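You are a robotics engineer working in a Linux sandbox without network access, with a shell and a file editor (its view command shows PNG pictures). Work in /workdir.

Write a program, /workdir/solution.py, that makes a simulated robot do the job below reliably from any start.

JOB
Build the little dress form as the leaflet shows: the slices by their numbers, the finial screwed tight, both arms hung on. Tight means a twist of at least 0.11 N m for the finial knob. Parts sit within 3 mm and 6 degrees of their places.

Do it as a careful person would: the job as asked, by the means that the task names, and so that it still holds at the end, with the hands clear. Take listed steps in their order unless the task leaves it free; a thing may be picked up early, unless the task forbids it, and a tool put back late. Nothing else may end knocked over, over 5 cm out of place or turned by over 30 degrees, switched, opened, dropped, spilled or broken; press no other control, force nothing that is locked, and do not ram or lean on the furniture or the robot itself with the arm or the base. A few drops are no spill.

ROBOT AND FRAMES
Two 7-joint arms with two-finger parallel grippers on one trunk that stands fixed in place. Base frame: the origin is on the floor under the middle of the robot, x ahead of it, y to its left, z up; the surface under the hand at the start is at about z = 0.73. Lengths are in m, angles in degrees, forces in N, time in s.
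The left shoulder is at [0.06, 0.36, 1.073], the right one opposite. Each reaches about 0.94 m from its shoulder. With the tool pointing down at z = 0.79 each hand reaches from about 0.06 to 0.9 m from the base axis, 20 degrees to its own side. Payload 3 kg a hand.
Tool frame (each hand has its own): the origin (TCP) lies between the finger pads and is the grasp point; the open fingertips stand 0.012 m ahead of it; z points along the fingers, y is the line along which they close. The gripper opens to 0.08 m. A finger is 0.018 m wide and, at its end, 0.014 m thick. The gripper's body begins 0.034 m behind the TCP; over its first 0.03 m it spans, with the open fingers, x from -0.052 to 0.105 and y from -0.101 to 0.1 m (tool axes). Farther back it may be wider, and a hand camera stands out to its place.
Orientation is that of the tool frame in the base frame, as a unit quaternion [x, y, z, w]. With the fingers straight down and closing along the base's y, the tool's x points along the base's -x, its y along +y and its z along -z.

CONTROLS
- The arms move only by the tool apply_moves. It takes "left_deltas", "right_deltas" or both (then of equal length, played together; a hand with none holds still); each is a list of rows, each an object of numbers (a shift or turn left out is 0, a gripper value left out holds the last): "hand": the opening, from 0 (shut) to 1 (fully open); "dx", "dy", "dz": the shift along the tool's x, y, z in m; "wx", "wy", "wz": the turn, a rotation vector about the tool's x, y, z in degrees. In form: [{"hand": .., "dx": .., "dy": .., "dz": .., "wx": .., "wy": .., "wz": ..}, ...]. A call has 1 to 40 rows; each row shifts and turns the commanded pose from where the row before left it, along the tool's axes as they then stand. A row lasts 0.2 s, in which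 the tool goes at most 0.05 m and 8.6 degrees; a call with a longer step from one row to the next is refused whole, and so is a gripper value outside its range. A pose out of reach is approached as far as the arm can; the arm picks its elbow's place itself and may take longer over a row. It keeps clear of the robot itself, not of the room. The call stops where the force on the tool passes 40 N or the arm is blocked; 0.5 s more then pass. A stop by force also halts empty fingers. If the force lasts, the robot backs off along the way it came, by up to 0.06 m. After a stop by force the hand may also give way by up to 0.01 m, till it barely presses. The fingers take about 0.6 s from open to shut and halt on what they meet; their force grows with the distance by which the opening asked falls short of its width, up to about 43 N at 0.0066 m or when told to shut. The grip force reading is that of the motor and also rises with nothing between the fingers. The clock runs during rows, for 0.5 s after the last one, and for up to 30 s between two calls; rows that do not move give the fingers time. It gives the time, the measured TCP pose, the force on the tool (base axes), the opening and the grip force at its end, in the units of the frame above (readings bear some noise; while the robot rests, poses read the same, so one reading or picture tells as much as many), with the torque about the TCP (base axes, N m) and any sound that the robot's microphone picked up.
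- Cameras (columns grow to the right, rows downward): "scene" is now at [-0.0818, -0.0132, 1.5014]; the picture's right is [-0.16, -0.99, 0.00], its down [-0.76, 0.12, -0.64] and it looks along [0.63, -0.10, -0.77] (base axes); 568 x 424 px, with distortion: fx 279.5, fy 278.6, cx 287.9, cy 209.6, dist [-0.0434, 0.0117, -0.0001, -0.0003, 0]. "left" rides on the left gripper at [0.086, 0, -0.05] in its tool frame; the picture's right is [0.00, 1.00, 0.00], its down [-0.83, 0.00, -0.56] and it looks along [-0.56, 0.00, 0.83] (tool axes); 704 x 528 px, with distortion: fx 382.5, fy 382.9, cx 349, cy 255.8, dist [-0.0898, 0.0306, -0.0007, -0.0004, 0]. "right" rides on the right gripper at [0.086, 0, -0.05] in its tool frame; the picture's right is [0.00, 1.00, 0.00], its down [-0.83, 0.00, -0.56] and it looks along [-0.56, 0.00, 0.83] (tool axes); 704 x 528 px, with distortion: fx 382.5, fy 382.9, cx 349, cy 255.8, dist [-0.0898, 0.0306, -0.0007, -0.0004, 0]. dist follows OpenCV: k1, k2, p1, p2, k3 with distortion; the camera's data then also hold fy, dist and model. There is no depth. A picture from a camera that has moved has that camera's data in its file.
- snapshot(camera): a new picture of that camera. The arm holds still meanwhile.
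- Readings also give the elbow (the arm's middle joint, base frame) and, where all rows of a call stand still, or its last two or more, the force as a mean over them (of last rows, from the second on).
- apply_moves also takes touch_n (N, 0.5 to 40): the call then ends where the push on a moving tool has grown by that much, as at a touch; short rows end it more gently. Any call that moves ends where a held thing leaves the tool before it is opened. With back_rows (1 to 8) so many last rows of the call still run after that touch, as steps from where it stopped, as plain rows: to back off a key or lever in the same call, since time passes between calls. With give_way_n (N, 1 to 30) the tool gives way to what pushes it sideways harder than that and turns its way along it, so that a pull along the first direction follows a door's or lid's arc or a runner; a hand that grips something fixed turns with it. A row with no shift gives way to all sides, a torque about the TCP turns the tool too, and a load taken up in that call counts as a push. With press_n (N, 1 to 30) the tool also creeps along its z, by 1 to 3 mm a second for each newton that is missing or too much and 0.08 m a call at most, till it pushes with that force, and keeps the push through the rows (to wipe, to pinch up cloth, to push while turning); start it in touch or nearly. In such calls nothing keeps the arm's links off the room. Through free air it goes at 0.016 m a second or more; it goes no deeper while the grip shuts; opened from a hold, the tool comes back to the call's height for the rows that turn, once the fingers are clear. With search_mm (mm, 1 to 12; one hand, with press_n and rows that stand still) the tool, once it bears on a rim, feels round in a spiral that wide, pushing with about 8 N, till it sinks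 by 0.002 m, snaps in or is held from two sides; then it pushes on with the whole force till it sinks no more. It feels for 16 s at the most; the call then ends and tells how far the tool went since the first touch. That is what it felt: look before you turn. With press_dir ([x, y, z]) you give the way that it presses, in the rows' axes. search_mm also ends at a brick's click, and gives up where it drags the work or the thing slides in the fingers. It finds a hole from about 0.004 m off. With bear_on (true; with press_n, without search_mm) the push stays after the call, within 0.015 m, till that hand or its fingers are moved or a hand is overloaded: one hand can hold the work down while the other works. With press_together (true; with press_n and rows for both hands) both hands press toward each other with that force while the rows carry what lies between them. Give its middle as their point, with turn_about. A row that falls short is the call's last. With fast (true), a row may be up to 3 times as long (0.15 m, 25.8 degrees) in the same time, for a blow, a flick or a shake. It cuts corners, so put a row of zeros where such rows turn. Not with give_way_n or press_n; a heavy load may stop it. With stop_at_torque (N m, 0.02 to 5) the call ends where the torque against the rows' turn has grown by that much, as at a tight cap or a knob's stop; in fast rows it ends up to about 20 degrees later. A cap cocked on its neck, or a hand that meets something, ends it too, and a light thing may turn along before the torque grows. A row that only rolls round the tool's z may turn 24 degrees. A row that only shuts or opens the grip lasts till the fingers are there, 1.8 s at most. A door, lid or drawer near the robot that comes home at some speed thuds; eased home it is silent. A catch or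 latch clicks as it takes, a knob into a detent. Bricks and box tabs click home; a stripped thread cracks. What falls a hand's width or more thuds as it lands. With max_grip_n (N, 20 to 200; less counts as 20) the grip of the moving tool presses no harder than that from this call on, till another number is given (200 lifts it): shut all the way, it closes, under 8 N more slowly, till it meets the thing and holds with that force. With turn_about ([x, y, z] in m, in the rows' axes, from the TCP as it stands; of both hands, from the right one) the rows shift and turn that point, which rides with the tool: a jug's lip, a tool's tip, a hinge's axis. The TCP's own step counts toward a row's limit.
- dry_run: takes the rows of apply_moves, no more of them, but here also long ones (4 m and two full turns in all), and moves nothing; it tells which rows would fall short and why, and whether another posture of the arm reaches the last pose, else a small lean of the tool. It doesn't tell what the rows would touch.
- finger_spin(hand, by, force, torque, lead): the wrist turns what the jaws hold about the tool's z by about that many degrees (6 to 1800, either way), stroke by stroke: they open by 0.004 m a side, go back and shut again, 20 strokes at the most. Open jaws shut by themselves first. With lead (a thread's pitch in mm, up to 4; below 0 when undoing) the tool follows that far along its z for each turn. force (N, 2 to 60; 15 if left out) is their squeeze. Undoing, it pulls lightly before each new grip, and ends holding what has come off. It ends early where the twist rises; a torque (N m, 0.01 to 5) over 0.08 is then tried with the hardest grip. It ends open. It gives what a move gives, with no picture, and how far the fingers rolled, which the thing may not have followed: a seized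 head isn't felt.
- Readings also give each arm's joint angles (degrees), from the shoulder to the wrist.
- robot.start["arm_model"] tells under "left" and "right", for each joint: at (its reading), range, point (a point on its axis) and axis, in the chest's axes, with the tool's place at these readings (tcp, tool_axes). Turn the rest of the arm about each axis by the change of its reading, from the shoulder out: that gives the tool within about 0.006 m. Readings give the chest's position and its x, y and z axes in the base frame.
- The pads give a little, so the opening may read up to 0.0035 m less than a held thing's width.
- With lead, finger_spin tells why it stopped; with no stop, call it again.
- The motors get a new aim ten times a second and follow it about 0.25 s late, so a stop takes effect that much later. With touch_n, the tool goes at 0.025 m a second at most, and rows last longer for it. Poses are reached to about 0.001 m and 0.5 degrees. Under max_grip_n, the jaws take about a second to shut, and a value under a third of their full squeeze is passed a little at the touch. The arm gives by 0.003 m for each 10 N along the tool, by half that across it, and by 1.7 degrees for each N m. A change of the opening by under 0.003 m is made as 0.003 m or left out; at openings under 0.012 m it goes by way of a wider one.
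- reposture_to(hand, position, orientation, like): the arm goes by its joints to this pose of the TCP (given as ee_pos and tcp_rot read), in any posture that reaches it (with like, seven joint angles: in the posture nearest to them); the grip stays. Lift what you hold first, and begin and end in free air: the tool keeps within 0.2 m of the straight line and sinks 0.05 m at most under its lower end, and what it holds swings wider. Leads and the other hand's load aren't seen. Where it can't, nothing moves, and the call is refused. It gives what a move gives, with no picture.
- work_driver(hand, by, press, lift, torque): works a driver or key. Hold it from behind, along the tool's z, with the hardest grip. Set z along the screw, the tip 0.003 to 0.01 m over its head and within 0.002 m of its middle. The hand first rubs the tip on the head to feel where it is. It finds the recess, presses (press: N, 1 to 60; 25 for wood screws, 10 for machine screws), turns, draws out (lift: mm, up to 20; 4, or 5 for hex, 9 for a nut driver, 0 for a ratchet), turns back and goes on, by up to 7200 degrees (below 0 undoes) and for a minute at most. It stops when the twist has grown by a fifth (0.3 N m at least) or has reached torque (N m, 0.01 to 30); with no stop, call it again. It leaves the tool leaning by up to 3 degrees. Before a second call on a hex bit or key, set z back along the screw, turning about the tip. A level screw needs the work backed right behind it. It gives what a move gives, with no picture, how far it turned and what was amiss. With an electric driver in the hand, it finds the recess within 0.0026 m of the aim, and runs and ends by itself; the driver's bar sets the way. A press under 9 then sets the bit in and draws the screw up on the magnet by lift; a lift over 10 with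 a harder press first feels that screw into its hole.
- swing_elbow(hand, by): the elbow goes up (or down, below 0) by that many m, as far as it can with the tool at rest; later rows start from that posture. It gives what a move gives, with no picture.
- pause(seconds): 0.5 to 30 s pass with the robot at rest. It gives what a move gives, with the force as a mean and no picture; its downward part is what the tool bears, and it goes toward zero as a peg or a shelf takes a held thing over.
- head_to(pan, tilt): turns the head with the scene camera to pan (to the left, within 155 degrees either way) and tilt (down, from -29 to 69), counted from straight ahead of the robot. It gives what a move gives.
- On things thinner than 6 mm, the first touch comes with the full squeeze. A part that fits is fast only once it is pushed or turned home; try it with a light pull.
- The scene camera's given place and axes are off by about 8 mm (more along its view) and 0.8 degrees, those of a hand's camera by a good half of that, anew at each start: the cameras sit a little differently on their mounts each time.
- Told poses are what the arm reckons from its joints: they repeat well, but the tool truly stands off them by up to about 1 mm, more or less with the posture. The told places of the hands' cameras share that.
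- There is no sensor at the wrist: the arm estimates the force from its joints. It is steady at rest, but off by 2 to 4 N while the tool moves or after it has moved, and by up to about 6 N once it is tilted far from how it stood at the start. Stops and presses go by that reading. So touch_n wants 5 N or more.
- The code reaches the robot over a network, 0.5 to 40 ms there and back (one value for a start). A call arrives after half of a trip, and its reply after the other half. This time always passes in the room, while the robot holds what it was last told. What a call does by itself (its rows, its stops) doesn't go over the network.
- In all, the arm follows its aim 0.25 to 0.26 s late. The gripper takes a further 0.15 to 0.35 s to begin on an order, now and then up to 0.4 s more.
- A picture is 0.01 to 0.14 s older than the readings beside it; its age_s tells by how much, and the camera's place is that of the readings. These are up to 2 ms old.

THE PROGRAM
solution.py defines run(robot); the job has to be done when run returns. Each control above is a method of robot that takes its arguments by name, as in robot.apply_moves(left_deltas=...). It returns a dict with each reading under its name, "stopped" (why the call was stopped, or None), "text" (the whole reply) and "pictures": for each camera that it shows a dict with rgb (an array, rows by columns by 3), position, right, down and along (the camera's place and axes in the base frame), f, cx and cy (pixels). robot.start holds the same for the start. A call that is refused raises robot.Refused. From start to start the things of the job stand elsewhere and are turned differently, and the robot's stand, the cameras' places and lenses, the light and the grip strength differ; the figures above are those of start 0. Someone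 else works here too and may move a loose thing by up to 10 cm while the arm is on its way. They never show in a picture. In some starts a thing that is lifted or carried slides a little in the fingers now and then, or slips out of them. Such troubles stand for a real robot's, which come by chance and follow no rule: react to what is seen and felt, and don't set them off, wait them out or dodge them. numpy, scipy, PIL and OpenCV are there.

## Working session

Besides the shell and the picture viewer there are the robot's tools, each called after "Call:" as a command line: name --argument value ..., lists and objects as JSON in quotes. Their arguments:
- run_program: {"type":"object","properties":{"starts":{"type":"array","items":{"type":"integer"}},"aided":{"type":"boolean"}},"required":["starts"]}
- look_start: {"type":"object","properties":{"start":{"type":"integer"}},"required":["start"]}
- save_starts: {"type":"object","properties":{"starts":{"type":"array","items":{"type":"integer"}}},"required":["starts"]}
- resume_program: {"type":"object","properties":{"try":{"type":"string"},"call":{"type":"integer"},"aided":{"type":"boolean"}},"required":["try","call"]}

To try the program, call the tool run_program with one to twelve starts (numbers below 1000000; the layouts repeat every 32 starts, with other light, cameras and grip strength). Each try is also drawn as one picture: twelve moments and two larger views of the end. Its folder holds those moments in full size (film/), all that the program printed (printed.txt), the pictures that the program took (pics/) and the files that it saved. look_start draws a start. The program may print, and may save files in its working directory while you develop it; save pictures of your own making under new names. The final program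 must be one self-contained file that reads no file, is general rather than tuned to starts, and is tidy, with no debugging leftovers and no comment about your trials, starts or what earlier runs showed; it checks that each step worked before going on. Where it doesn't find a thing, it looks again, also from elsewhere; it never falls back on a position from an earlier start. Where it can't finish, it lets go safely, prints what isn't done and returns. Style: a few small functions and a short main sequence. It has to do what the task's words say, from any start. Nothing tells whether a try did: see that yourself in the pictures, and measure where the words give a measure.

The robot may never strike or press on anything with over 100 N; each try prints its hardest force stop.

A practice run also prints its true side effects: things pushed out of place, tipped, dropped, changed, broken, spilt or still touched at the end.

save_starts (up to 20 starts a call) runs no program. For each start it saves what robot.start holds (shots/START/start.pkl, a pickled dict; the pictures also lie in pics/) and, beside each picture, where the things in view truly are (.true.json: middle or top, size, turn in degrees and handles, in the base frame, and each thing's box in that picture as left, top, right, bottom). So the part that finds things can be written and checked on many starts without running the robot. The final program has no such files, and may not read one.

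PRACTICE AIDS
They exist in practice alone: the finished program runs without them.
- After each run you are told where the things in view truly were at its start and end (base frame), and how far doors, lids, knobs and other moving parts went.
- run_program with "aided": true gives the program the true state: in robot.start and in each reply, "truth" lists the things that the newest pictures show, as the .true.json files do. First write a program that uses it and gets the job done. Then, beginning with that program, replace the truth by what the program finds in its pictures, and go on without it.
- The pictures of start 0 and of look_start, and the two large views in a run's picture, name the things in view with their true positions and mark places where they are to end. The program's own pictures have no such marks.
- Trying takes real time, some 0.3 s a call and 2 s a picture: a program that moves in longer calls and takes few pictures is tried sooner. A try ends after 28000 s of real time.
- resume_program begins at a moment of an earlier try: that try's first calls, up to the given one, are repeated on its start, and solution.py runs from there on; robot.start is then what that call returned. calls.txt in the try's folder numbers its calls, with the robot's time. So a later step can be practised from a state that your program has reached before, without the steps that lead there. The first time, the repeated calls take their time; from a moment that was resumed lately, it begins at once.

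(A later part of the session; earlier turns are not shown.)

```bash
cd /workdir; cat src/g_room.py src/h_plan.py
```

```text
# ---------------------------------------------------------------- keeping clear of things

def box(xs, ys, zs):
    """The low and the high corner."""
    return np.array([xs, ys, zs], float).T * MM


HAND_BODY = np.array([box((-26, 26), (-105, 105), (-60, -32)), box((-35, 35), (-106, 106), (-115, -54)),
                      box((-55, 0), (-25, 25), (-110, -46)), box((0, 80), (-10, 10), (-100, -48)),
                      box((68, 108), (-20, 20), (-72, -31))])
SIDE_ROOM = 0.65


def hand_boxes(gap):
    inner = gap / 2 / MM
    finger = np.array([box((-9.3, 9.3), (inner, inner + 15), (-8, 12.1)), box((-12, 12), (inner + 5, inner + 29), (-36, -8))])
    return np.concatenate([HAND_BODY, finger, finger * (1, -1, 1)])


def box_corners(boxes):
    return np.concatenate([block(*corners.T) for corners in boxes])


def box_distance(boxes, points):
    beyond = abs(points - boxes.mean(1, keepdims=True)) - np.ptp(boxes, axis=1, keepdims=True) / 2
    return norm(beyond.clip(0), axis=2).min(0)


def link_balls(elbow, wrist, tool):
    """Balls (centre and radius) that cover the arm from its elbow to its hand."""
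    forearm = np.linspace(elbow[:3, 3], wrist[:3, 3], 6)
    centres = np.r_[forearm, apply(tool, [(0, 0, -0.14), (0, 0, -0.19), (0, 0, -0.24)])]
    return np.c_[centres, (0.09, 0.09, 0.085, 0.085, 0.085, 0.085, 0.055, 0.065, 0.06)]


class Room:
    """Where things are, and how the arms get about between them."""

    def __init__(self, hands):
        self.hands, self.places, self.mounted = hands, {}, []
        self.board, self.floor = shift(0.6, 0, BOARD_Z), 1.0

    def other(self, hand):
        return self.hands[hand is self.hands[0]]

    def things(self, *without):
        return [(SHAPES[name], pose) for name, pose in self.places.items() if name not in without]

    def obstacles(self, focus=None, without=()):
        """Balls that cover the things, finely near the focus."""
        balls = [np.zeros((0, 4))]
        for shape, pose in self.things(*without):
            points, radius = apply(pose, shape.sparse), shape.cell / 2 + MM
            if focus is not None and shape.radius < 0.2:
                fine = apply(pose, shape.points)
                fine = fine[norm(fine - focus, axis=1) < 0.06]
                balls.append(np.c_[fine, np.full(len(fine), 1.5 * MM)])
                points = points[norm(points - focus, axis=1) > 0.055]
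            balls.append(np.c_[points, np.full(len(points), radius)])
        return np.concatenate(balls)

    def other_arm(self, hand):
        """Balls that cover the other arm."""
        other = self.other(hand)
        frames = other.forward(other.joints)
        points = apply(frames[2], np.concatenate([block(*np.linspace(*corners, 4).T) for corners in hand_boxes(other.gap)]))
        return np.r_[link_balls(*frames), np.c_[points, np.full(len(points), 0.008)]]

    def hand_clearance(self, tool, boxes, obstacles):
        """How far boxes that ride with the tool stay from the obstacles, the table and the wall."""
        corners = apply(inv(self.board) @ tool, box_corners(boxes))
        off_board = (abs(corners[:, :2]) > SHAPES["board"].box[1, :2] + 3 * MM).any(1)
        height = corners[:, 2] + BOARD_Z - self.floor + off_board * (BOARD_Z - TABLE_Z)
        near = obstacles[norm(obstacles[:, :3] - tool[:3, 3], axis=1) < 0.2 + obstacles[:, 3]]
        return min(height.min(), SIDE_ROOM - abs(corners[:, 1]).max(),
                   np.min(box_distance(boxes, apply(inv(tool), near[:, :3])) - near[:, 3], initial=0.05))

    def arm_clearance(self, frames, obstacles):
        balls = link_balls(*frames)
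        room = np.minimum(balls[:, 2] - self.floor, SIDE_ROOM + 0.02 - abs(apply(inv(self.board), balls[:, :3])[:, 1]))
        free = np.min(cdist(balls[:, :3], obstacles[:, :3]) - obstacles[:, 3], axis=1, initial=1)
        return (np.minimum(room, free) - balls[:, 3]).min()

    def route(self, hand, goal):
        """Postures by which the arm gets to the goal posture, clear of everything."""
        obstacles = np.r_[self.obstacles(without=[hand.load]), self.other_arm(hand)]
        boxes = hand_boxes(hand.gap)

        def clearance(joints):
            frames = hand.forward(joints)
            load = self.hand_clearance(frames[2] @ hand.hold, SHAPES[hand.load].boxes, obstacles) if hand.load else 1
            return min(load, self.hand_clearance(frames[2], boxes, obstacles), self.arm_clearance(frames, obstacles))

        @functools.cache
        def clear(a, b, margin):
            for joints in np.linspace(a, b, int(span(a, b) / 0.02) + 2):
                if clearance(joints) < min(margin, *(least + 0.1 * span(joints, end) for end, least in ends.items())):
                    return False
            return True

        start, goal = tuple(hand.joints), tuple(goal)
        ends = {end: min(clearance(end) * np.array([0.6, 1]) - 2 * MM).clip(None, 0.012) for end in (start, goal)}
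        for sprinkled in (0, 50):
            outs = [[end] + [tuple(joints) for joints in hand.raised(end, sprinkled)] for end in (start, goal)]
            paths = [(start, first, *middle, last, goal) for first, last in itertools.product(*outs)
                     for middle in ((), (tuple(hand.rest),))]
            for path in sorted(paths, key=lambda path: sum(map(span, path, path[1:])) + 0.05 * len(set(path))):
                if (clear(*path[:2], ends[start]) and clear(*path[-2:], ends[goal])
                        and all(clear(a, b, 0.025) for a, b in zip(path[1:-2], path[2:-1]))):
                    return [np.array(b) for a, b in zip(path, path[1:]) if a != b]
        raise Trouble("the %s arm has no free way" % hand.side)


# ---------------------------------------------------------------- choosing grips

# Where the parts belong, seen from the stand, in the leaflet's order.
SEATS = {"stand": UPRIGHT, **{name: shift(z=0.075 + 0.02 * i) for i, name in enumerate(SLICES)}}
SEATS.update(neck=shift(z=0.235), disc=shift(z=0.261), finial=shift(z=0.2656))
SEATS.update({arm: turn("z", 180 * i) @ shift(0.037, 0, 0.235) for i, arm in enumerate(ARMS)})
HOVER, PLAY, LOOSE = 0.045, 0.014, 1.5

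# pose: the tool as seen from the part; exact: firm enough to fit the part with.
Grip = namedtuple("Grip", "pose width cost exact")
Reach = namedtuple("Reach", "hand grip pose joints cost")


def pinches(centre, width, yaws, tilts=(0,), depths=(0,), cost=0.0, skews=(0,)):
    """Grips across a part at a centre (mm), with the fingers tilted about the line along which they close."""
    return [Grip(shift(*np.multiply(centre, MM)) @ turn("z", yaw) @ DOWN @ turn("y", tilt) @ turn("z", skew) @ shift(z=-depth * MM),
                 width * MM, cost + abs(tilt) / 60 + (depth - depths[0]) / 20, cost < LOOSE)
            for yaw, tilt, depth, skew in itertools.product(yaws, tilts, depths, skews)]


def slice_grips(number):
    front, back = OUTLINES[number - 1:number + 1, 1:].max(0)
    grips = [grip for x, cost in ((0, 0.5), (-18, LOOSE), (18, LOOSE))
             for grip in pinches((x, (back - front) / 2, 10), front + back, (0, 180), range(-21, 36, 7), (4.5, 8.5), cost)]
    if number == len(SLICES):
        return grips + pinches((0, 0, 25), 12, (0, 180), depths=(8,)) + pinches((0, 0, 25), 12, (90, 270), depths=(8,), cost=0.4)
    return (grips + pinches((0.9, 0, 24), 37.5, (90, 270), depths=(9,))
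            + pinches((14, 0, 27), 11.3, range(0, 360, 20), (-20, 0, 20), (6, 8.5), LOOSE + 0.5))


GRIPS = {name: slice_grips(i + 1) for i, name in enumerate(SLICES)}
GRIPS["stand"] = (pinches((0, 1.5, 71.5), 55, (0, 180), range(-30, 31, 15))
                  + pinches((0.9, 0, 82), 37.5, (90, 270), (-20, 0, 20), (6, 8.5), 1))
GRIPS["neck"] = pinches((0, 0, 14), 30, (0,), range(-90, 91, 15), (0, 3, 8))
GRIPS["disc"] = pinches((0, 0, 2.3), 28.7, (0,), (-15, 0, 15), (6, 10.4))
GRIPS["finial"] = (pinches((0, 0, 15.5), 22, (0,), range(-90, 91, 10), (0, 3, 6, 10))
                   + pinches((0, 0, 15.5), 25, (0,), range(-90, 91, 30), (3, 8), LOOSE, (-40, -20, 20, 40)))
GRIPS.update({arm: pinches((22, 0, 4), 22, (0, 180), range(-30, 31, 10)) for arm in ARMS})


def way_to(name, pose):
    """The poses through which a part comes down to a place."""
    aside = shift(0.025 if name in ARMS and pose[2, 2] > 0.9 else 0)
    return [shift(z=HOVER) @ pose @ aside, shift(z=HOVER / 2) @ pose, pose]


def twins(name, pose):
    """The poses in which a part looks the same."""
    if name not in ROUND:
        return [pose]
    level = heading(pose[2, :2]) + 180 if abs(pose[2, 2]) < 0.9 else 0
    return [pose @ turn("z", level + yaw) for yaw in range(0, 360, 15)]


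class Site:
    """A place where a part lies or is to lie, in any of some poses, and the ways a hand can hold it there."""

    def __init__(self, room, name, poses, margin=0.4 * MM):
        self.room, self.name, self.poses, self.margin, self.known = room, name, poses, margin, {}
        shape = SHAPES[name]
        self.others = room.obstacles(apply(poses[0], shape.middle), [name])
        self.obstacles = np.r_[self.others, np.c_[apply(poses[0], shape.points), np.zeros(len(shape.points))]]

    def reach(self, hand, grip):
        """The easiest way for the hand to hold the part here with the grip, or None."""
        key = hand.side, grip.pose.tobytes()
            outward = unit((self.poses[0][:3, 3] - hand.shoulder) * (1, 1, 0))
            poses = sorted(self.poses, key=lambda pose: ((pose @ grip.pose)[:3, [0, 2]].T @ outward) @ (0.3, -1))
            self.known[key] = next(filter(None, (self.attempt(hand, grip, pose) for pose in poses)), None)

    def attempt(self, hand, grip, pose):
        tool = pose @ grip.pose
        wrist = norm(tool[:3, 3] - WRIST[2] * tool[:3, 2] - hand.shoulder)
        if tool[2, 2] > 0.1 or abs(tool[2, 1]) > 0.3 or wrist > 0.8 or norm(tool[:2, 3] - hand.shoulder[:2]) < 0.17:
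            return None
        tools, boxes = [step @ grip.pose for step in way_to(self.name, pose)], hand_boxes(min(grip.width + PLAY, 0.08))
        if any(self.room.hand_clearance(tool, boxes, self.obstacles) < self.margin for tool in tools[::-1]):
            return None
        joints, strain = hand.postures(tools)
        if joints is None or self.room.arm_clearance(hand.forward(joints[-1]), self.others) < 5 * MM:
            return None
        crowding = max(0, 1 - self.room.hand_clearance(tools[-1], HAND_BODY, self.others) / 0.015)
        return Reach(hand, grip, pose, joints[0], strain / 2 + crowding + angle(tools[0][:3, 2], -UP) / 60)


def cheapest(name, sites, exact=False):
    """The best way to hold a part at the first of the sites with a grip that also serves at the others."""
    best = np.inf, None
    for grip in sorted(GRIPS[name], key=lambda grip: grip.cost):
        for hand in sites[0].room.hands if grip.cost < best[0] and grip.exact >= exact else ():
            reaches = list(itertools.takewhile(bool, (site.reach(hand, grip) for site in sites)))
            cost = grip.cost + sum(reach.cost for reach in reaches)
            if len(reaches) == len(sites) and cost < best[0]:
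                best = cost, reaches
    return best[1]


def free_spots(room, name, berth):
    """Places on the board that leave a berth around a part, the handiest first."""
    shape, here = SHAPES[name], room.places[name][:3, 3]
    spots = apply(room.board, block(np.arange(-0.1, 0.101, 0.01), np.arange(-0.38, 0.381, 0.01), (0,)))
    left = cdist(spots[:, :2], room.obstacles(without=[name])[:, :2]).min(1) - norm(shape.corners[:, :2], axis=1).max()
    spans = np.array([norm((spots - hand.shoulder)[:, :2], axis=1) for hand in room.hands])
    cost = norm(spots - here, axis=1) / 5 + np.maximum(abs(spans - 0.55) - 0.17, 0).sum(0) - left.clip(None, 0.05)
    if name != "stand":
        cost += np.maximum(0.2 - norm(spots - room.places["stand"][:3, 3], axis=1), 0)
    chosen = []
    for index in np.argsort(cost):
        if left[index] > berth and len(chosen) < 12 and all(norm(spots[index] - spot) > 0.035 for spot in chosen):
            chosen.append(spots[index])
    return chosen


def plan_stopover(room, name, goal):
    """How to take a part up and put it down on the board where it can be gripped for the goal."""
    start = Site(room, name, twins(name, room.places[name]))
    if not cheapest(name, [start]):
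        raise Trouble("the %s cannot be gripped where it lies" % name)
    rest = min(KINDS[name][1], key=lambda rest: angle(rest[2, :3], start.poses[0][2, :3]))
    lies = [turn("z", yaw) @ way for way in (UPRIGHT, rest)[:1 + (rest is not UPRIGHT)]
            for yaw in range(0, 1 if name in ROUND and way is UPRIGHT else 360, 30)]
    for spot, lie in itertools.product(free_spots(room, name, 0.012), lies):
        poses = twins(name, settled(SHAPES[name], shift(*spot) @ lie, room.board))
        reaches = cheapest(name, [start, Site(room, name, poses)])
        if reaches and cheapest(name, [goal, Site(goal.room, name, poses)], True):
            return reaches
    raise Trouble("no grip is found for the " + name)


def built_up_to(room, part, stand):
    """The room as it will be when a part's turn has come, with the stand at that pose."""
    future, earlier = copy.copy(room), list(SEATS)[:list(SEATS).index(part)]
    future.places = {**room.places, **{name: stand @ SEATS[name] for name in earlier}}
    return future


def serves(room, stand):
    """Whether both arms could be hung on with the stand at that pose."""
    future = built_up_to(room, ARMS[0], stand)
    return all(cheapest(arm, [Site(future, arm, [stand @ SEATS[arm]]), Site(future, arm, [room.places[arm]])]) for arm in ARMS)


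def plan_stand(room):
    """How to bring the stand within reach."""
    stand = room.places["stand"]
    start = Site(room, "stand", [stand])
    for berth, yaw in itertools.product((0.03, 0.01), (0, 25, -25, 50, -50, 75, -75)):
        for spot in free_spots(room, "stand", berth)[:5]:
            pose = placed(stand @ turn("z", yaw), spot)
            reaches = cheapest("stand", [start, Site(room, "stand", [pose])])
            if reaches and serves(room, pose):
                return reaches
    raise Trouble("there is no place within reach for the stand")
```

```bash
cd /workdir; cat src/i_look.py src/j_carry.py src/k_build.py; cat dev/z_dev.py dev/e2.py dev/e3.py dev/mk.sh dev/lg.sh dev/core.py
```

```text
# ---------------------------------------------------------------- getting about and looking

RACK = shift(0.1, -0.355) @ turn("z", 90)
HOLDERS = {"disc": shift(-0.115, 0, 0.0085), **{arm: RACK @ turn("z", 180 * i) @ shift(0.037, 0, 0.095) for i, arm in enumerate(ARMS)}}
# For the left hand: a point of the board, and the camera's distance, yaw and pitch.
OUTLOOKS = (((0, 0.33), 0.36, 0, 65), ((0, 0.08), 0.36, -10, 65), ((-0.05, 0.12), 0.29, -80, 48),
            ((-0.1, 0.2), 0.27, 0, 88), ((-0.07, 0.3), 0.29, 80, 52))
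SEEN = 0.3


def travel(room, hand, joints):
    """Takes the arm to a posture by a free way."""
    for goal in room.route(hand, joints):
        for via in np.linspace(hand.joints, goal, int(abs(goal - hand.joints)[:6].max() / 55) + 2)[1:]:
            hand.assume(via)


def park(room, hand):
    if span(hand.joints, hand.rest) > 0.05:
        travel(room, hand, hand.rest)


def approach(room, hand, joints):
    park(room, room.other(hand))
    travel(room, hand, joints)


def outlook(room, hand, obstacles, point, distance, yaw, pitch):
    """A posture, if there is a safe one, in which the hand's camera looks at the point."""
    tool = turn("z", yaw) @ turn("y", pitch - 55.8) @ DOWN
    tool = placed(tool @ MOUNT, point) @ shift(z=-distance) @ inv(MOUNT)
    joints = hand.postures([tool])[0]
    if joints is not None and min(room.hand_clearance(tool, hand_boxes(0.08), obstacles),
                                  room.arm_clearance(hand.forward(joints[0]), obstacles)) > 0.02:
        return joints[0]


def look_from(room, hand, point, distance, yaw, pitch):
    """Pictures of a point (one or none), from that side or one near it."""
    for further, aside in itertools.product((0, 0.06), (0, 20, -20, 45, -45)):
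        joints = outlook(room, hand, room.obstacles(), point, distance + further, yaw + aside, pitch)
        if joints is not None:
            approach(room, hand, joints)
            return [hand.look()]
    return []


def look_over_board(room, hand, aside=0):
    hand.fingers(0.08)
    return [view for (x, y), distance, yaw, pitch in OUTLOOKS
            for view in look_from(room, hand, apply(room.board, (x, y * hand.sign, 0)), distance, yaw * hand.sign + aside, pitch)]


def look_over_room(room, robot):
    """Finds the board and the leaflet with the head's camera."""
    for pan, tilt in ((0, 48), (-12, 42), (12, 55)):
        robot.head_to(pan=pan, tilt=tilt)
        picture = robot.snapshot(camera="scene")["pictures"]["scene"]
        view = View(picture, told_pose(picture))
        board = find_board([view])
        if board is not None:
            room.board = fit(SHAPES["board"], board, [view], (20, 20, 1, 0.1, 0.1, 2))[0]
            view.cast = colour_cast([view], room.board)
            rating, room.places["leaflet"] = find_leaflet(view, room.board)
            if rating > 0.5:
                return
    raise Trouble("the board and the leaflet are not seen")


def survey(room, robot):
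    """Sets the hands' cameras right by the board's grid, and finds everything on the table."""
    for hand in room.hands:
        park(room, hand)
    look_over_room(room, robot)
    room.floor, views, told = BOARD_Z + 0.11, [], room.board
    for hand in room.hands:
        own = look_over_board(room, hand)
        error, hand.board = calibrate(own)
        hand.mount, hand.cast = MOUNT @ error, colour_cast(own, hand.board)
        for view in own:
            view.cast = hand.cast
        views += own
    left, right = (hand.board for hand in room.hands)
    room.floor, room.board = BOARD_Z, left @ screw(unscrew(inv(left) @ right) / 2)
    room.places.update(leaflet=room.board @ inv(told) @ room.places["leaflet"], rack=room.board @ RACK)
    for name, holder in HOLDERS.items():
        room.places[name] = room.board @ holder
    missing = [name for name in SEATS if not spot(room, name, views, room.board)]
    for name in missing:
        hunt(room, name)


def spot(room, name, views, board, within=None):
    """Notes where the pictures show a part: at its last place, else near that or anywhere on the table."""
    shape, last, others = SHAPES[name], room.places.get(name), room.things(name)
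    rating, pose = 0, None
    if last is not None:
        close = nearest(views, apply(last, shape.middle))
        rating, pose = best_of(judge(name, way, close, (3, 3, 1, 2, 2, 5), 10, others) for way in either_way(name, last))
    if rating < SEEN:
        area = grid_around(placed(board, np.r_[last[:2, 3], board[2, 3]]), within, within) if within else grid_around(board @ shift(0.06), 0.3, 0.6)
        rating, pose = search(name, views, area, board, others)
    if rating >= SEEN:
        room.places[name] = pose
    return rating >= SEEN


def hunt(room, name):
    """Looks for a part from more and more places."""
    if name in room.places:
        point = np.r_[room.places[name][:2, 3], BOARD_Z]
        hand = min(room.hands, key=lambda hand: norm(point - hand.shoulder))
        hand.fingers(0.08)
        views = [view for aside in (-50, 50) for view in look_from(room, hand, point, 0.28, heading(point - hand.shoulder) + aside, 65)]
        if spot(room, name, views, hand.board, 0.2):
            return
        del room.places[name]
    for aside in (30, -30):
        if spot(room, name, [view for hand in room.hands for view in look_over_board(room, hand, aside)], room.board):
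            return
    raise Trouble("the %s is not found" % name)


# ---------------------------------------------------------------- taking parts up and putting them down

def check_hold(hand, view):
    """Sees how the part sits in the fingers now; they squash a soft part."""
    share, squeeze = (hand.gap + MM) / hand.grip.width, hand.pose[:3, 1]
    squashed = hand.pose @ stretch((0, 1, 0), min(share, 1)) @ hand.hold
    rating, pose = refit(hand.load, squashed, [view], squeeze=squeeze) if share > 0.6 else (0, None)
    if rating < SEEN:
        raise Trouble("the %s is not in the fingers" % hand.load)
    change = unscrew(inv(hand.pose @ hand.hold) @ unstretched(pose, SHAPES[hand.load].middle))
    hand.hold = hand.hold @ screw(change * (0.5 if apart(screw(change), UPRIGHT) < 2 * MM else 1))
    view.screens.append((SHAPES[hand.load], pose))


def take(room, name, reach):
    """Grips a part and lifts it; False if it turns out to lie elsewhere."""
    hand, grip = reach.hand, reach.grip
    hand.fingers(0.08)
    approach(room, hand, reach.joints)
    if not spot(room, name, [hand.look()], hand.board, 0.06):
        hunt(room, name)
        return False
    reach = Site(room, name, twins(name, room.places[name])).reach(hand, grip)
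    if not reach or apart(hand.forward(reach.joints)[2], hand.pose) > 0.04:
        return False
    way = [pose @ grip.pose for pose in way_to(name, reach.pose)]
    hand.fingers(grip.width + PLAY)
    hand.move(way[0])
    if not hand.move(*way[1:], rest=2, touch_n=8):
        hand.move(*way[1::-1])
        raise Trouble("the fingers met something on their way to the " + name)
    hand.fingers(0, max_grip_n=30)
    hand.load, hand.hold, hand.grip = name, inv(hand.pose) @ reach.pose, grip
    hand.move(*way[1::-1])
    check_hold(hand, hand.look())
    return True


def release(room, hand, way):
    """Lets go of the part where it is, and draws back along the way."""
    room.places[hand.load], hand.load = hand.pose @ hand.hold, None
    hand.fingers(hand.grip.width + PLAY)
    hand.move(*way, step=0.01)
    hand.fingers(0.08)


def put_down(room, reach):
    """Sets the part on the board."""
    hand, name = reach.hand, reach.hand.load
    approach(room, hand, reach.joints)
    check_hold(hand, hand.look())
    way = [pose @ reach.grip.pose for pose in way_to(name, reach.pose)]
    drop = apply(way[-1] @ hand.hold, SHAPES[name].corners)[:, 2].min() - hand.board[2, 3]
    hand.move(way[1], shift(z=-drop - MM) @ way[2], touch_n=6)
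    release(room, hand, way[1::-1])
    room.places[name] = settled(SHAPES[name], room.places[name], hand.board)


def fetch(room, name, goals):
    """Takes a part up with a grip that can bring it to one of the goals; gives the hand."""
    for _ in range(6):
        goal = Site(room, name, goals)
        direct = cheapest(name, [Site(room, name, twins(name, room.places[name])), goal], True)
        first, second = direct or plan_stopover(room, name, goal)
        if take(room, name, first):
            if direct:
                return first.hand
            put_down(room, second)
    raise Trouble("the %s could not be taken up" % name)


# ---------------------------------------------------------------- building

CARRIERS = {**dict(zip(list(SEATS)[1:], SEATS)), "finial": "neck", **dict.fromkeys(ARMS, "shoulder")}


def seats(room, name):
    """The poses in which a part can sit on the form."""
    seat = room.places["stand"] @ SEATS[name]
    return [seat @ turn("z", yaw) for yaw in range(0, 360, 90)] if name == "neck" else twins(name, seat)


def sight_form(room, name, views):
    """Notes where the form stands, by one of its parts."""
    last = room.places[name]
    rating, pose = judge(name, last, views, (2, 2, 1, 0.1, 0.1, 0.1 if name in ROUND else 2), 12, room.things(name, *ARMS))
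    if rating < SEEN:
        raise Trouble("the %s is not seen on the form" % name)
    stand = placed(turn("z", heading(pose[:3, 0])), pose[:3, 3]) @ inv(SEATS[name])
    room.places.update({part: stand @ SEATS[part] for part in ("stand", *room.mounted)})


def line_up(room, hand):
    """Holds the part over its seat and looks at both; gives the tool's poses on the way down."""
    name = hand.load
    reach = Site(room, name, seats(room, name), -MM).reach(hand, hand.grip)
    if not reach:
        raise Trouble("the %s cannot be brought to its seat" % name)
    approach(room, hand, reach.joints)
    view = hand.look()
    check_hold(hand, view)
    sight_form(room, CARRIERS[name], [view])
    seat = min(seats(room, name), key=lambda seat: apart(seat, reach.pose))
    return [pose @ inv(hand.hold) for pose in way_to(name, seat)]


def drop_on(hand, way):
    """Loosens the grip at the tips of the pegs, so that the squashed slice springs back and slides down."""
    hand.move(shift(z=7 * MM) @ way[2], step=2 * MM, rest=2, touch_n=6)
    hand.fingers(hand.grip.width + 2 * MM)
    hand.move(shift(z=-3 * MM) @ way[2], step=2 * MM, touch_n=7)


def push_on(hand, way):
    """Lowers the part, and feels for the way in where it catches."""
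    hand.move(shift(z=-2 * MM) @ way[2], step=2 * MM, touch_n=6)
    if (hand.pose - way[2])[2, 3] > 2 * MM:
        slanted = {"press_dir": (-hand.pose[2, :3]).tolist()} if angle(hand.pose[:3, 2], -UP) > 4 else {}
        hand.move(rest=4, press_n=10, search_mm=2, **slanted)


def show_underside(room, hand):
    """A picture of the held part's underside, by the other hand's camera."""
    other, point = room.other(hand), np.array([0.35, 0.1 * hand.sign, 1.25])
    pose = shift(*point) @ turn("z", -120 * hand.sign) @ turn("y", -80)
    joints, _ = min((hand.postures([pose @ turn("z", yaw) @ hand.grip.pose]) for yaw in range(0, 360, 30)), key=lambda found: found[1])
    approach(room, hand, joints[0])
    for distance, yaw in itertools.product((0.18, 0.21, 0.25), (60, 45, 75)):
        joints = outlook(room, other, room.other_arm(other), point, distance, yaw * hand.sign, 10)
        if joints is not None:
            travel(room, other, joints)
            return other.look()
    raise Trouble("the underside of the %s cannot be seen" % hand.load)


def find_socket(room, hand):
    """Notes how the neck's square socket is turned in the fingers."""
    view, ring = show_underside(room, hand), lathe(*[(radius, 0) for radius in (6.5, 7.2, 7.9, 8.6)], count=72) * MM
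    squashed = hand.pose @ stretch((0, 1, 0), (hand.gap + MM) / hand.grip.width) @ hand.hold
    pose = fit(SHAPES["neck"], squashed, [view], (3, 3, 3, 1, 1, 1), 10, squeeze=hand.pose[:3, 1])[0]
    brightness = view.sample(view.project(apply(pose, ring))).sum(1)
    squareness = brightness @ np.exp(4j * np.arctan2(ring[:, 1], ring[:, 0])) / brightness.sum()
    if abs(squareness) < 0.1:
        raise Trouble("the neck's socket is not seen")
    yaw = turn("z", np.angle(squareness, deg=True) / 4)
    hand.hold, hand.grip = hand.hold @ yaw, hand.grip._replace(pose=inv(yaw) @ hand.grip.pose)


# ================================================================ dev wrapper
import pickle, os, time, sys, json, traceback
np.set_printoptions(suppress=True, precision=2, linewidth=220)
T0 = time.time(); LOG = open("log.txt", "w"); NOW = dict(n=0, truth={}, room=None, t=0)
def log(*a): print("[%d]" % NOW["n"], *a, file=LOG, flush=True)
def six(a, b, m=np.zeros(3)): a, b = unstretched(a, m), unstretched(b, m); return np.r_[(apply(a, m) - apply(b, m)) * 1e3, np.degrees(unscrew(a @ inv(b))[3:])].round(2)
KEY = {'neck': 'form neck', 'disc': 'neck disc', 'stand': 'dress form stand', 'first arm': 'form arm', 'second arm': 'form arm', 'leaflet': 'dress form leaflet'}
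def tdiff(name, pose):
    c = [t for t in NOW["truth"].get("last", []) if t["name"].startswith(KEY.get(name, name))]
    if not c or pose is None: return ""
    m = apply(pose, SHAPES[name].middle); t = min(c, key=lambda t: norm(m - t["centre"]))
    return "T %s yaw %.1f tilt %.1f/%s" % (((m - t["centre"]) * 1e3).round(1), wrap(heading(pose[:3, 0]) - t["yaw"]), angle(pose[:3, 2], UP), t["tilt"])
class Proxy:
    def __init__(s, r): s.r, s.start, s.Refused = r, r.start, r.Refused
    def __getattr__(s, k):
        def f(**kw):
            NOW["n"] += 1
            try: r = getattr(s.r, k)(**kw)
            except s.r.Refused as e: log("REFUSED", k, str(e)[:300]); raise
            if k == "snapshot": NOW["truth"]["last"] = r.get("truth") or []; NOW["pic"] = r["pictures"][kw["camera"]]
            NOW["t"] = r.get("time", NOW["t"])
            x = [l[:260] for l in r["text"].split("\n") if l and not l.startswith(("right_", "left_", "chest", "head", "time", "stops so", "left joints", "right joints"))]
            if x and k != "snapshot": log("  ", k, " | ".join(x))
            return r
        return f
def wrapf(name, after=None, before=None, cls=None):
    f = getattr(cls, name) if cls else globals()[name]
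    def g(*a, **k):
        if before: before(*a, **k)
        r = f(*a, **k)
        if after: after(r, *a, **k)
        return r
    setattr(cls, name, g) if cls else globals().__setitem__(name, g)
def F(h): return "F%s M%s gap %.1f/%.0f" % (np.array(h.reply[h.side + "_ft_force"]), np.array(h.reply[h.side + "_wrist_torque"]), h.gap * 1e3, h.reply[h.side + "_grip_force"])
wrapf("move", lambda r, h, *g, **k: log("  move", h.side[0], {a: b for a, b in k.items() if a not in ("step", "rest")}, "err", six(h.pose, g[-1] if g else h.aim), F(h)), cls=Hand)
wrapf("fingers", lambda r, h, gap, **k: log("  fingers %.0f" % (gap * 1e3), k, F(h)) if gap < .079 else None, cls=Hand)
wrapf("travel", lambda r, room, h, q: log("  travel", h.side[0], q.round(), "dq %.1f" % abs(h.joints - q).max(), "t %.0f" % NOW["t"]))
def state(room): return dict(n=NOW["n"], places=dict(room.places), board=room.board, floor=room.floor, extra={k: v for k, v in room.__dict__.items() if k not in ("places", "board", "floor", "hands", "robot")},
    hands=[{k: v for k, v in h.__dict__.items() if k not in ("robot", "reply")} for h in room.hands])
def save_view(v, h):
    os.makedirs("v", exist_ok=True); p = dict(NOW["pic"]); p["rgb"] = cv2.imencode(".png", p["rgb"])[1]
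    pickle.dump(dict(pic=p, pose=v.pose, cast=v.cast, side=h.side, tool=h.pose, gap=h.gap, state=plain(state(NOW["room"])), truth=NOW["truth"]["last"]), open("v/%d.pkl" % NOW["n"], "wb"))
def plain(s):
    for h in s["hands"]: h["grip"] = h["grip"] and tuple(h["grip"])
    return s
wrapf("look", lambda v, h: save_view(v, h), cls=Hand)
DEPTH = [0]
def _s(*a, **k): DEPTH[0] += 1
def _e(r, kind, *a, **k): DEPTH[0] -= 1; log("  search", kind, "%.2f" % r[0], tdiff(kind, r[1]))
wrapf("search", _e, _s)
wrapf("judge", lambda r, kind, pose, *a, **k: DEPTH[0] or log("  judge", kind, "%.2f" % r[0], six(r[1], pose, SHAPES[kind].middle), tdiff(kind, r[1])))
def gd(r): return "%s w%.0f tilt %.0f cost %.2f" % (r.hand.side, r.grip.width * 1e3, np.degrees(np.arcsin((r.pose @ r.grip.pose)[2, 0])), r.cost + r.grip.cost)
wrapf("take", None, lambda room, name, r: log("TAKE", name, gd(r)))
wrapf("put_down", None, lambda room, r: log("PUT", r.pose[:3, 3], gd(r)))
wrapf("hunt", None, lambda room, name: log("HUNT", name))
wrapf("check_hold", lambda r, h, *v: log("  hold", (unscrew(h.hold @ h.grip.pose) * [1e3, 1e3, 1e3, 57.3, 57.3, 57.3]).round(2)))
def mark(tag):
    log("MARK", tag, "real %.0f" % (time.time() - T0)); pickle.dump(plain(state(NOW["room"])), open("state_%d.pkl" % NOW["n"], "wb"))
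def restore(room, path):
    s = pickle.load(open(path, "rb")); room.places, room.board, room.floor = s["places"], s["board"], s["floor"]; room.__dict__.update(s["extra"])
    for h, d in zip(room.hands, s["hands"]): h.__dict__.update(d); h.grip = h.grip and Grip(*h.grip)
    NOW["n"] = s.get("n", 42)
def start(robot, path=None):
    robot = Proxy(robot); room = NOW["room"] = Room([Hand(robot, "left"), Hand(robot, "right")])
    if path: restore(room, path)
    return robot, room
_assume = Hand.assume
def _a(h, q):
    q0 = h.joints
    try: _assume(h, q)
    except Trouble:
        log("ASSUME FAIL from", q0, "want", q.round(1), "got", h.joints, "stopped", h.stopped, six(h.pose, h.forward(q)[2]), h.reply["text"][:600]); raise
Hand.assume = _a

def guarded(f):
    def g(robot):
        try: f(robot)
        except Exception:
            log(traceback.format_exc()); print("EXC", repr(sys.exc_info()[1])[:200], "call", NOW["n"])
    return g
wrapf("refit", lambda r, kind, pose, *a, **k: (DEPTH.__setitem__(0, DEPTH[0] - 1), log("  refit", kind, "%.2f" % r[0], "s %.3f" % np.linalg.det(r[1]), six(r[1], pose, SHAPES[kind].middle), tdiff(kind, r[1]))), _s)

@guarded
def run(robot):
    robot, room = start(robot, "/workdir/dev/st.pkl" if os.path.exists("/workdir/dev/st.pkl") else None)
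    if "stand" not in room.places: survey(room, robot); mark("surveyed")
    for name in SLICES:
        if name in room.mounted: continue
        hand = fetch(room, name, seats(room, name))
        way = line_up(room, hand); mark("over " + name)
        hand.move(*way[:2], rest=2)
        hand.move(shift(z=7 * MM) @ way[2], step=2 * MM, touch_n=6, rest=2); h1 = (hand.pose - way[2])[2, 3] * 1e3
        hand.fingers(hand.grip.width + 2 * MM)
        hand.move(shift(z=-3 * MM) @ way[2], step=2 * MM, touch_n=7); log("HEIGHT", name, h1, (hand.pose - way[2])[2, 3] * 1e3)
        release(room, hand, way[1::-1])
        rating, pose = refit(name, seats(room, name)[0], [hand.look()], screens=room.things(name))
        room.mounted.append(name); room.places[name] = seats(room, name)[0]
        mark("done " + name)
    hand = fetch(room, "neck", seats(room, "neck")); mark("neck held")
    show_underside(room, hand); mark("shown")

def put_on(room, hand):
    name = hand.load
    way = line_up(room, hand); mark("lined " + name)
    hand.move(*way[:2], rest=2); push_on(hand, way); log("HEIGHT", ((hand.pose - way[2])[:3, 3] * 1e3).round(1))
    release(room, hand, way[1::-1])
    seat = min(seats(room, name), key=lambda s: apart(s, room.places[name]))
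    rating, pose = refit(name, seat, [hand.look()], screens=room.things(name))
    room.mounted.append(name); room.places[name] = seat; mark("done " + name)

@guarded
def run(robot):
    robot, room = start(robot, "/workdir/dev/st.pkl")
    hand = [h for h in room.hands if h.load][0]
    find_socket(room, hand); put_on(room, hand)
    put_on(room, fetch(room, "disc", seats(room, "disc")))
    hand = fetch(room, "finial", seats(room, "finial"))
    put_on(room, hand)
    look_from(room, hand, room.places["finial"][:3, 3], 0.16, heading(room.places["finial"][:3, 3] - hand.shoulder), 25)
#!/bin/bash
# usage: mk.sh [devfiles...]   -> /workdir/solution.py
cd /workdir/dev; cat ../src/[a-y]_*.py "$@" > /workdir/solution.py
python3 -m py_compile /workdir/solution.py
#!/bin/bash
d=$(ls -d /workdir/runs/* | tail -1); [ -n "$1" ] && d=$(ls -d /workdir/runs/$1*)
sed 's/; the commanded.*//; s/: the force on the tool changed by as much as was asked//; s/.press_dir.: \[[^]]*\]/dir/; s/ M\[[^]]*\]//; s/  */ /g' $d/log.txt | cut -c1-200
import glob,os,pickle,time,sys
_files=[f for f in sorted(glob.glob('/workdir/src/[a-y]_*.py'))]
exec(compile(''.join(open(f).read() for f in _files),'all','exec'))
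from mont import mont
np.set_printoptions(suppress=True,precision=2,linewidth=200)
def overlay(v,items,size=None,zoom=None,screens=(),out=600):
    """items: list of (shape,pose[,color])"""
    pts=[v.project(apply(it[1],v.outline(it[0],it[1],screens)[0])) for it in items]
    allp=np.concatenate(pts) if sum(map(len,pts)) else np.array([[0,0],[700,520.]])
    c=(allp.min(0)+allp.max(0))/2; s=size or np.ptp(allp,axis=0).max()*1.15+16; k=out/s
    A=np.array([[k,0,out/2-k*c[0]],[0,k,out/2-k*c[1]]])
    im=cv2.warpAffine(np.ascontiguousarray(v.rgb[...,::-1]).clip(0,255).astype(np.uint8),A,(out,out),flags=cv2.INTER_CUBIC)
    for it,p in zip(items,pts):
        for q in p: cv2.circle(im,tuple(int(round(x*8)) for x in A@np.r_[q,1]),8,it[2] if len(it)>2 else (255,255,0),-1,cv2.LINE_AA,3)
    return im
def tpose(t,name=None):
    sh=SHAPES[name]
    return shift(*t['centre'])@turn('z',t['yaw'])@shift(*-sh.middle)
def diff(a,b,shape=None):
    m=np.zeros(3) if shape is None else shape.middle
    return np.r_[(apply(a,m)-apply(b,m))*1e3,np.degrees(unscrew(a@inv(b))[3:])]
def tcp(l,h):
    T=shift(*l[h+'_ee_pos']); T[:3,:3]=Rotation.from_quat(l[h+'_tcp_rot']).as_matrix(); return T
def hand_view(h,pic,l,corr=np.eye(4)):
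    T=placed(told_pose(pic)@inv(MOUNT),np.array(l[h+'_ee_pos'])); g=l[h+'_finger_gap']/2
    return View(pic,T@MOUNT@corr,None,[(FINGER,T@turn('z',a)@shift(y=g)) for a in (0,180)])
KEY={'neck':'form neck','disc':'neck disc','stand':'dress form stand','arm':'form arm','board':'green work','leaflet':'dress form leaflet'}
def tr(truth,n): return [t for t in truth if t['name'].startswith(KEY.get(n,n))]
STARTS=[1,4,5,8,9,11,15,16,20,25,26,28]
def survey(s):
    out,truth=pickle.load(open(f'/workdir/runs/007_start{s}/survey.pkl','rb')); C=pickle.load(open('/workdir/dev/cal.pkl','rb'))[s]
    V=[hand_view(*o,C[o[0]+'c']) for o in out[1:]]; sv=View(out[0][1],told_pose(out[0][1])); B=C['leftB']
    sv.pose=B@inv(fit(SHAPES['board'],find_board([sv]),[sv],(20,20,10,1,1,2))[0])@sv.pose
    for W in (V[:5],V[5:],[sv]):
        c=colour_cast(W,B)
        for v in W: v.cast=c
    return sv,V,B,truth
def loadv(run,n):
    d=pickle.load(open(glob.glob(f'/workdir/runs/{run}*/v/{n}.pkl')[0],'rb')); p=d['pic']; p['rgb']=cv2.imdecode(p['rgb'],1)
    d['v']=View(p,d['pose'],d['cast'],[(FINGER,d['tool']@turn('z',a)@shift(y=d['gap']/2)) for a in (0,180)])
    d['hand']=d['state']['hands'][d['side']=='right']; d['places']=d['state']['places']
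    return d
def mkhand(side):
    h=Hand.__new__(Hand); Arm.__init__(h,1 if side=='left' else -1); h.side=side; h.gap=.08; h.load=None; h.joints=h.rest; return h
def load_room(run,n):
    s=pickle.load(open(glob.glob(f'/workdir/runs/{run}*/state_{n}.pkl')[0],'rb')); room=Room([mkhand('left'),mkhand('right')])
    room.places,room.board,room.floor=s['places'],s['board'],s['floor']; room.__dict__.update(s['extra'])
    for h,d in zip(room.hands,s['hands']): h.__dict__.update(d); h.grip=h.grip and Grip(*h.grip)
    return room
```

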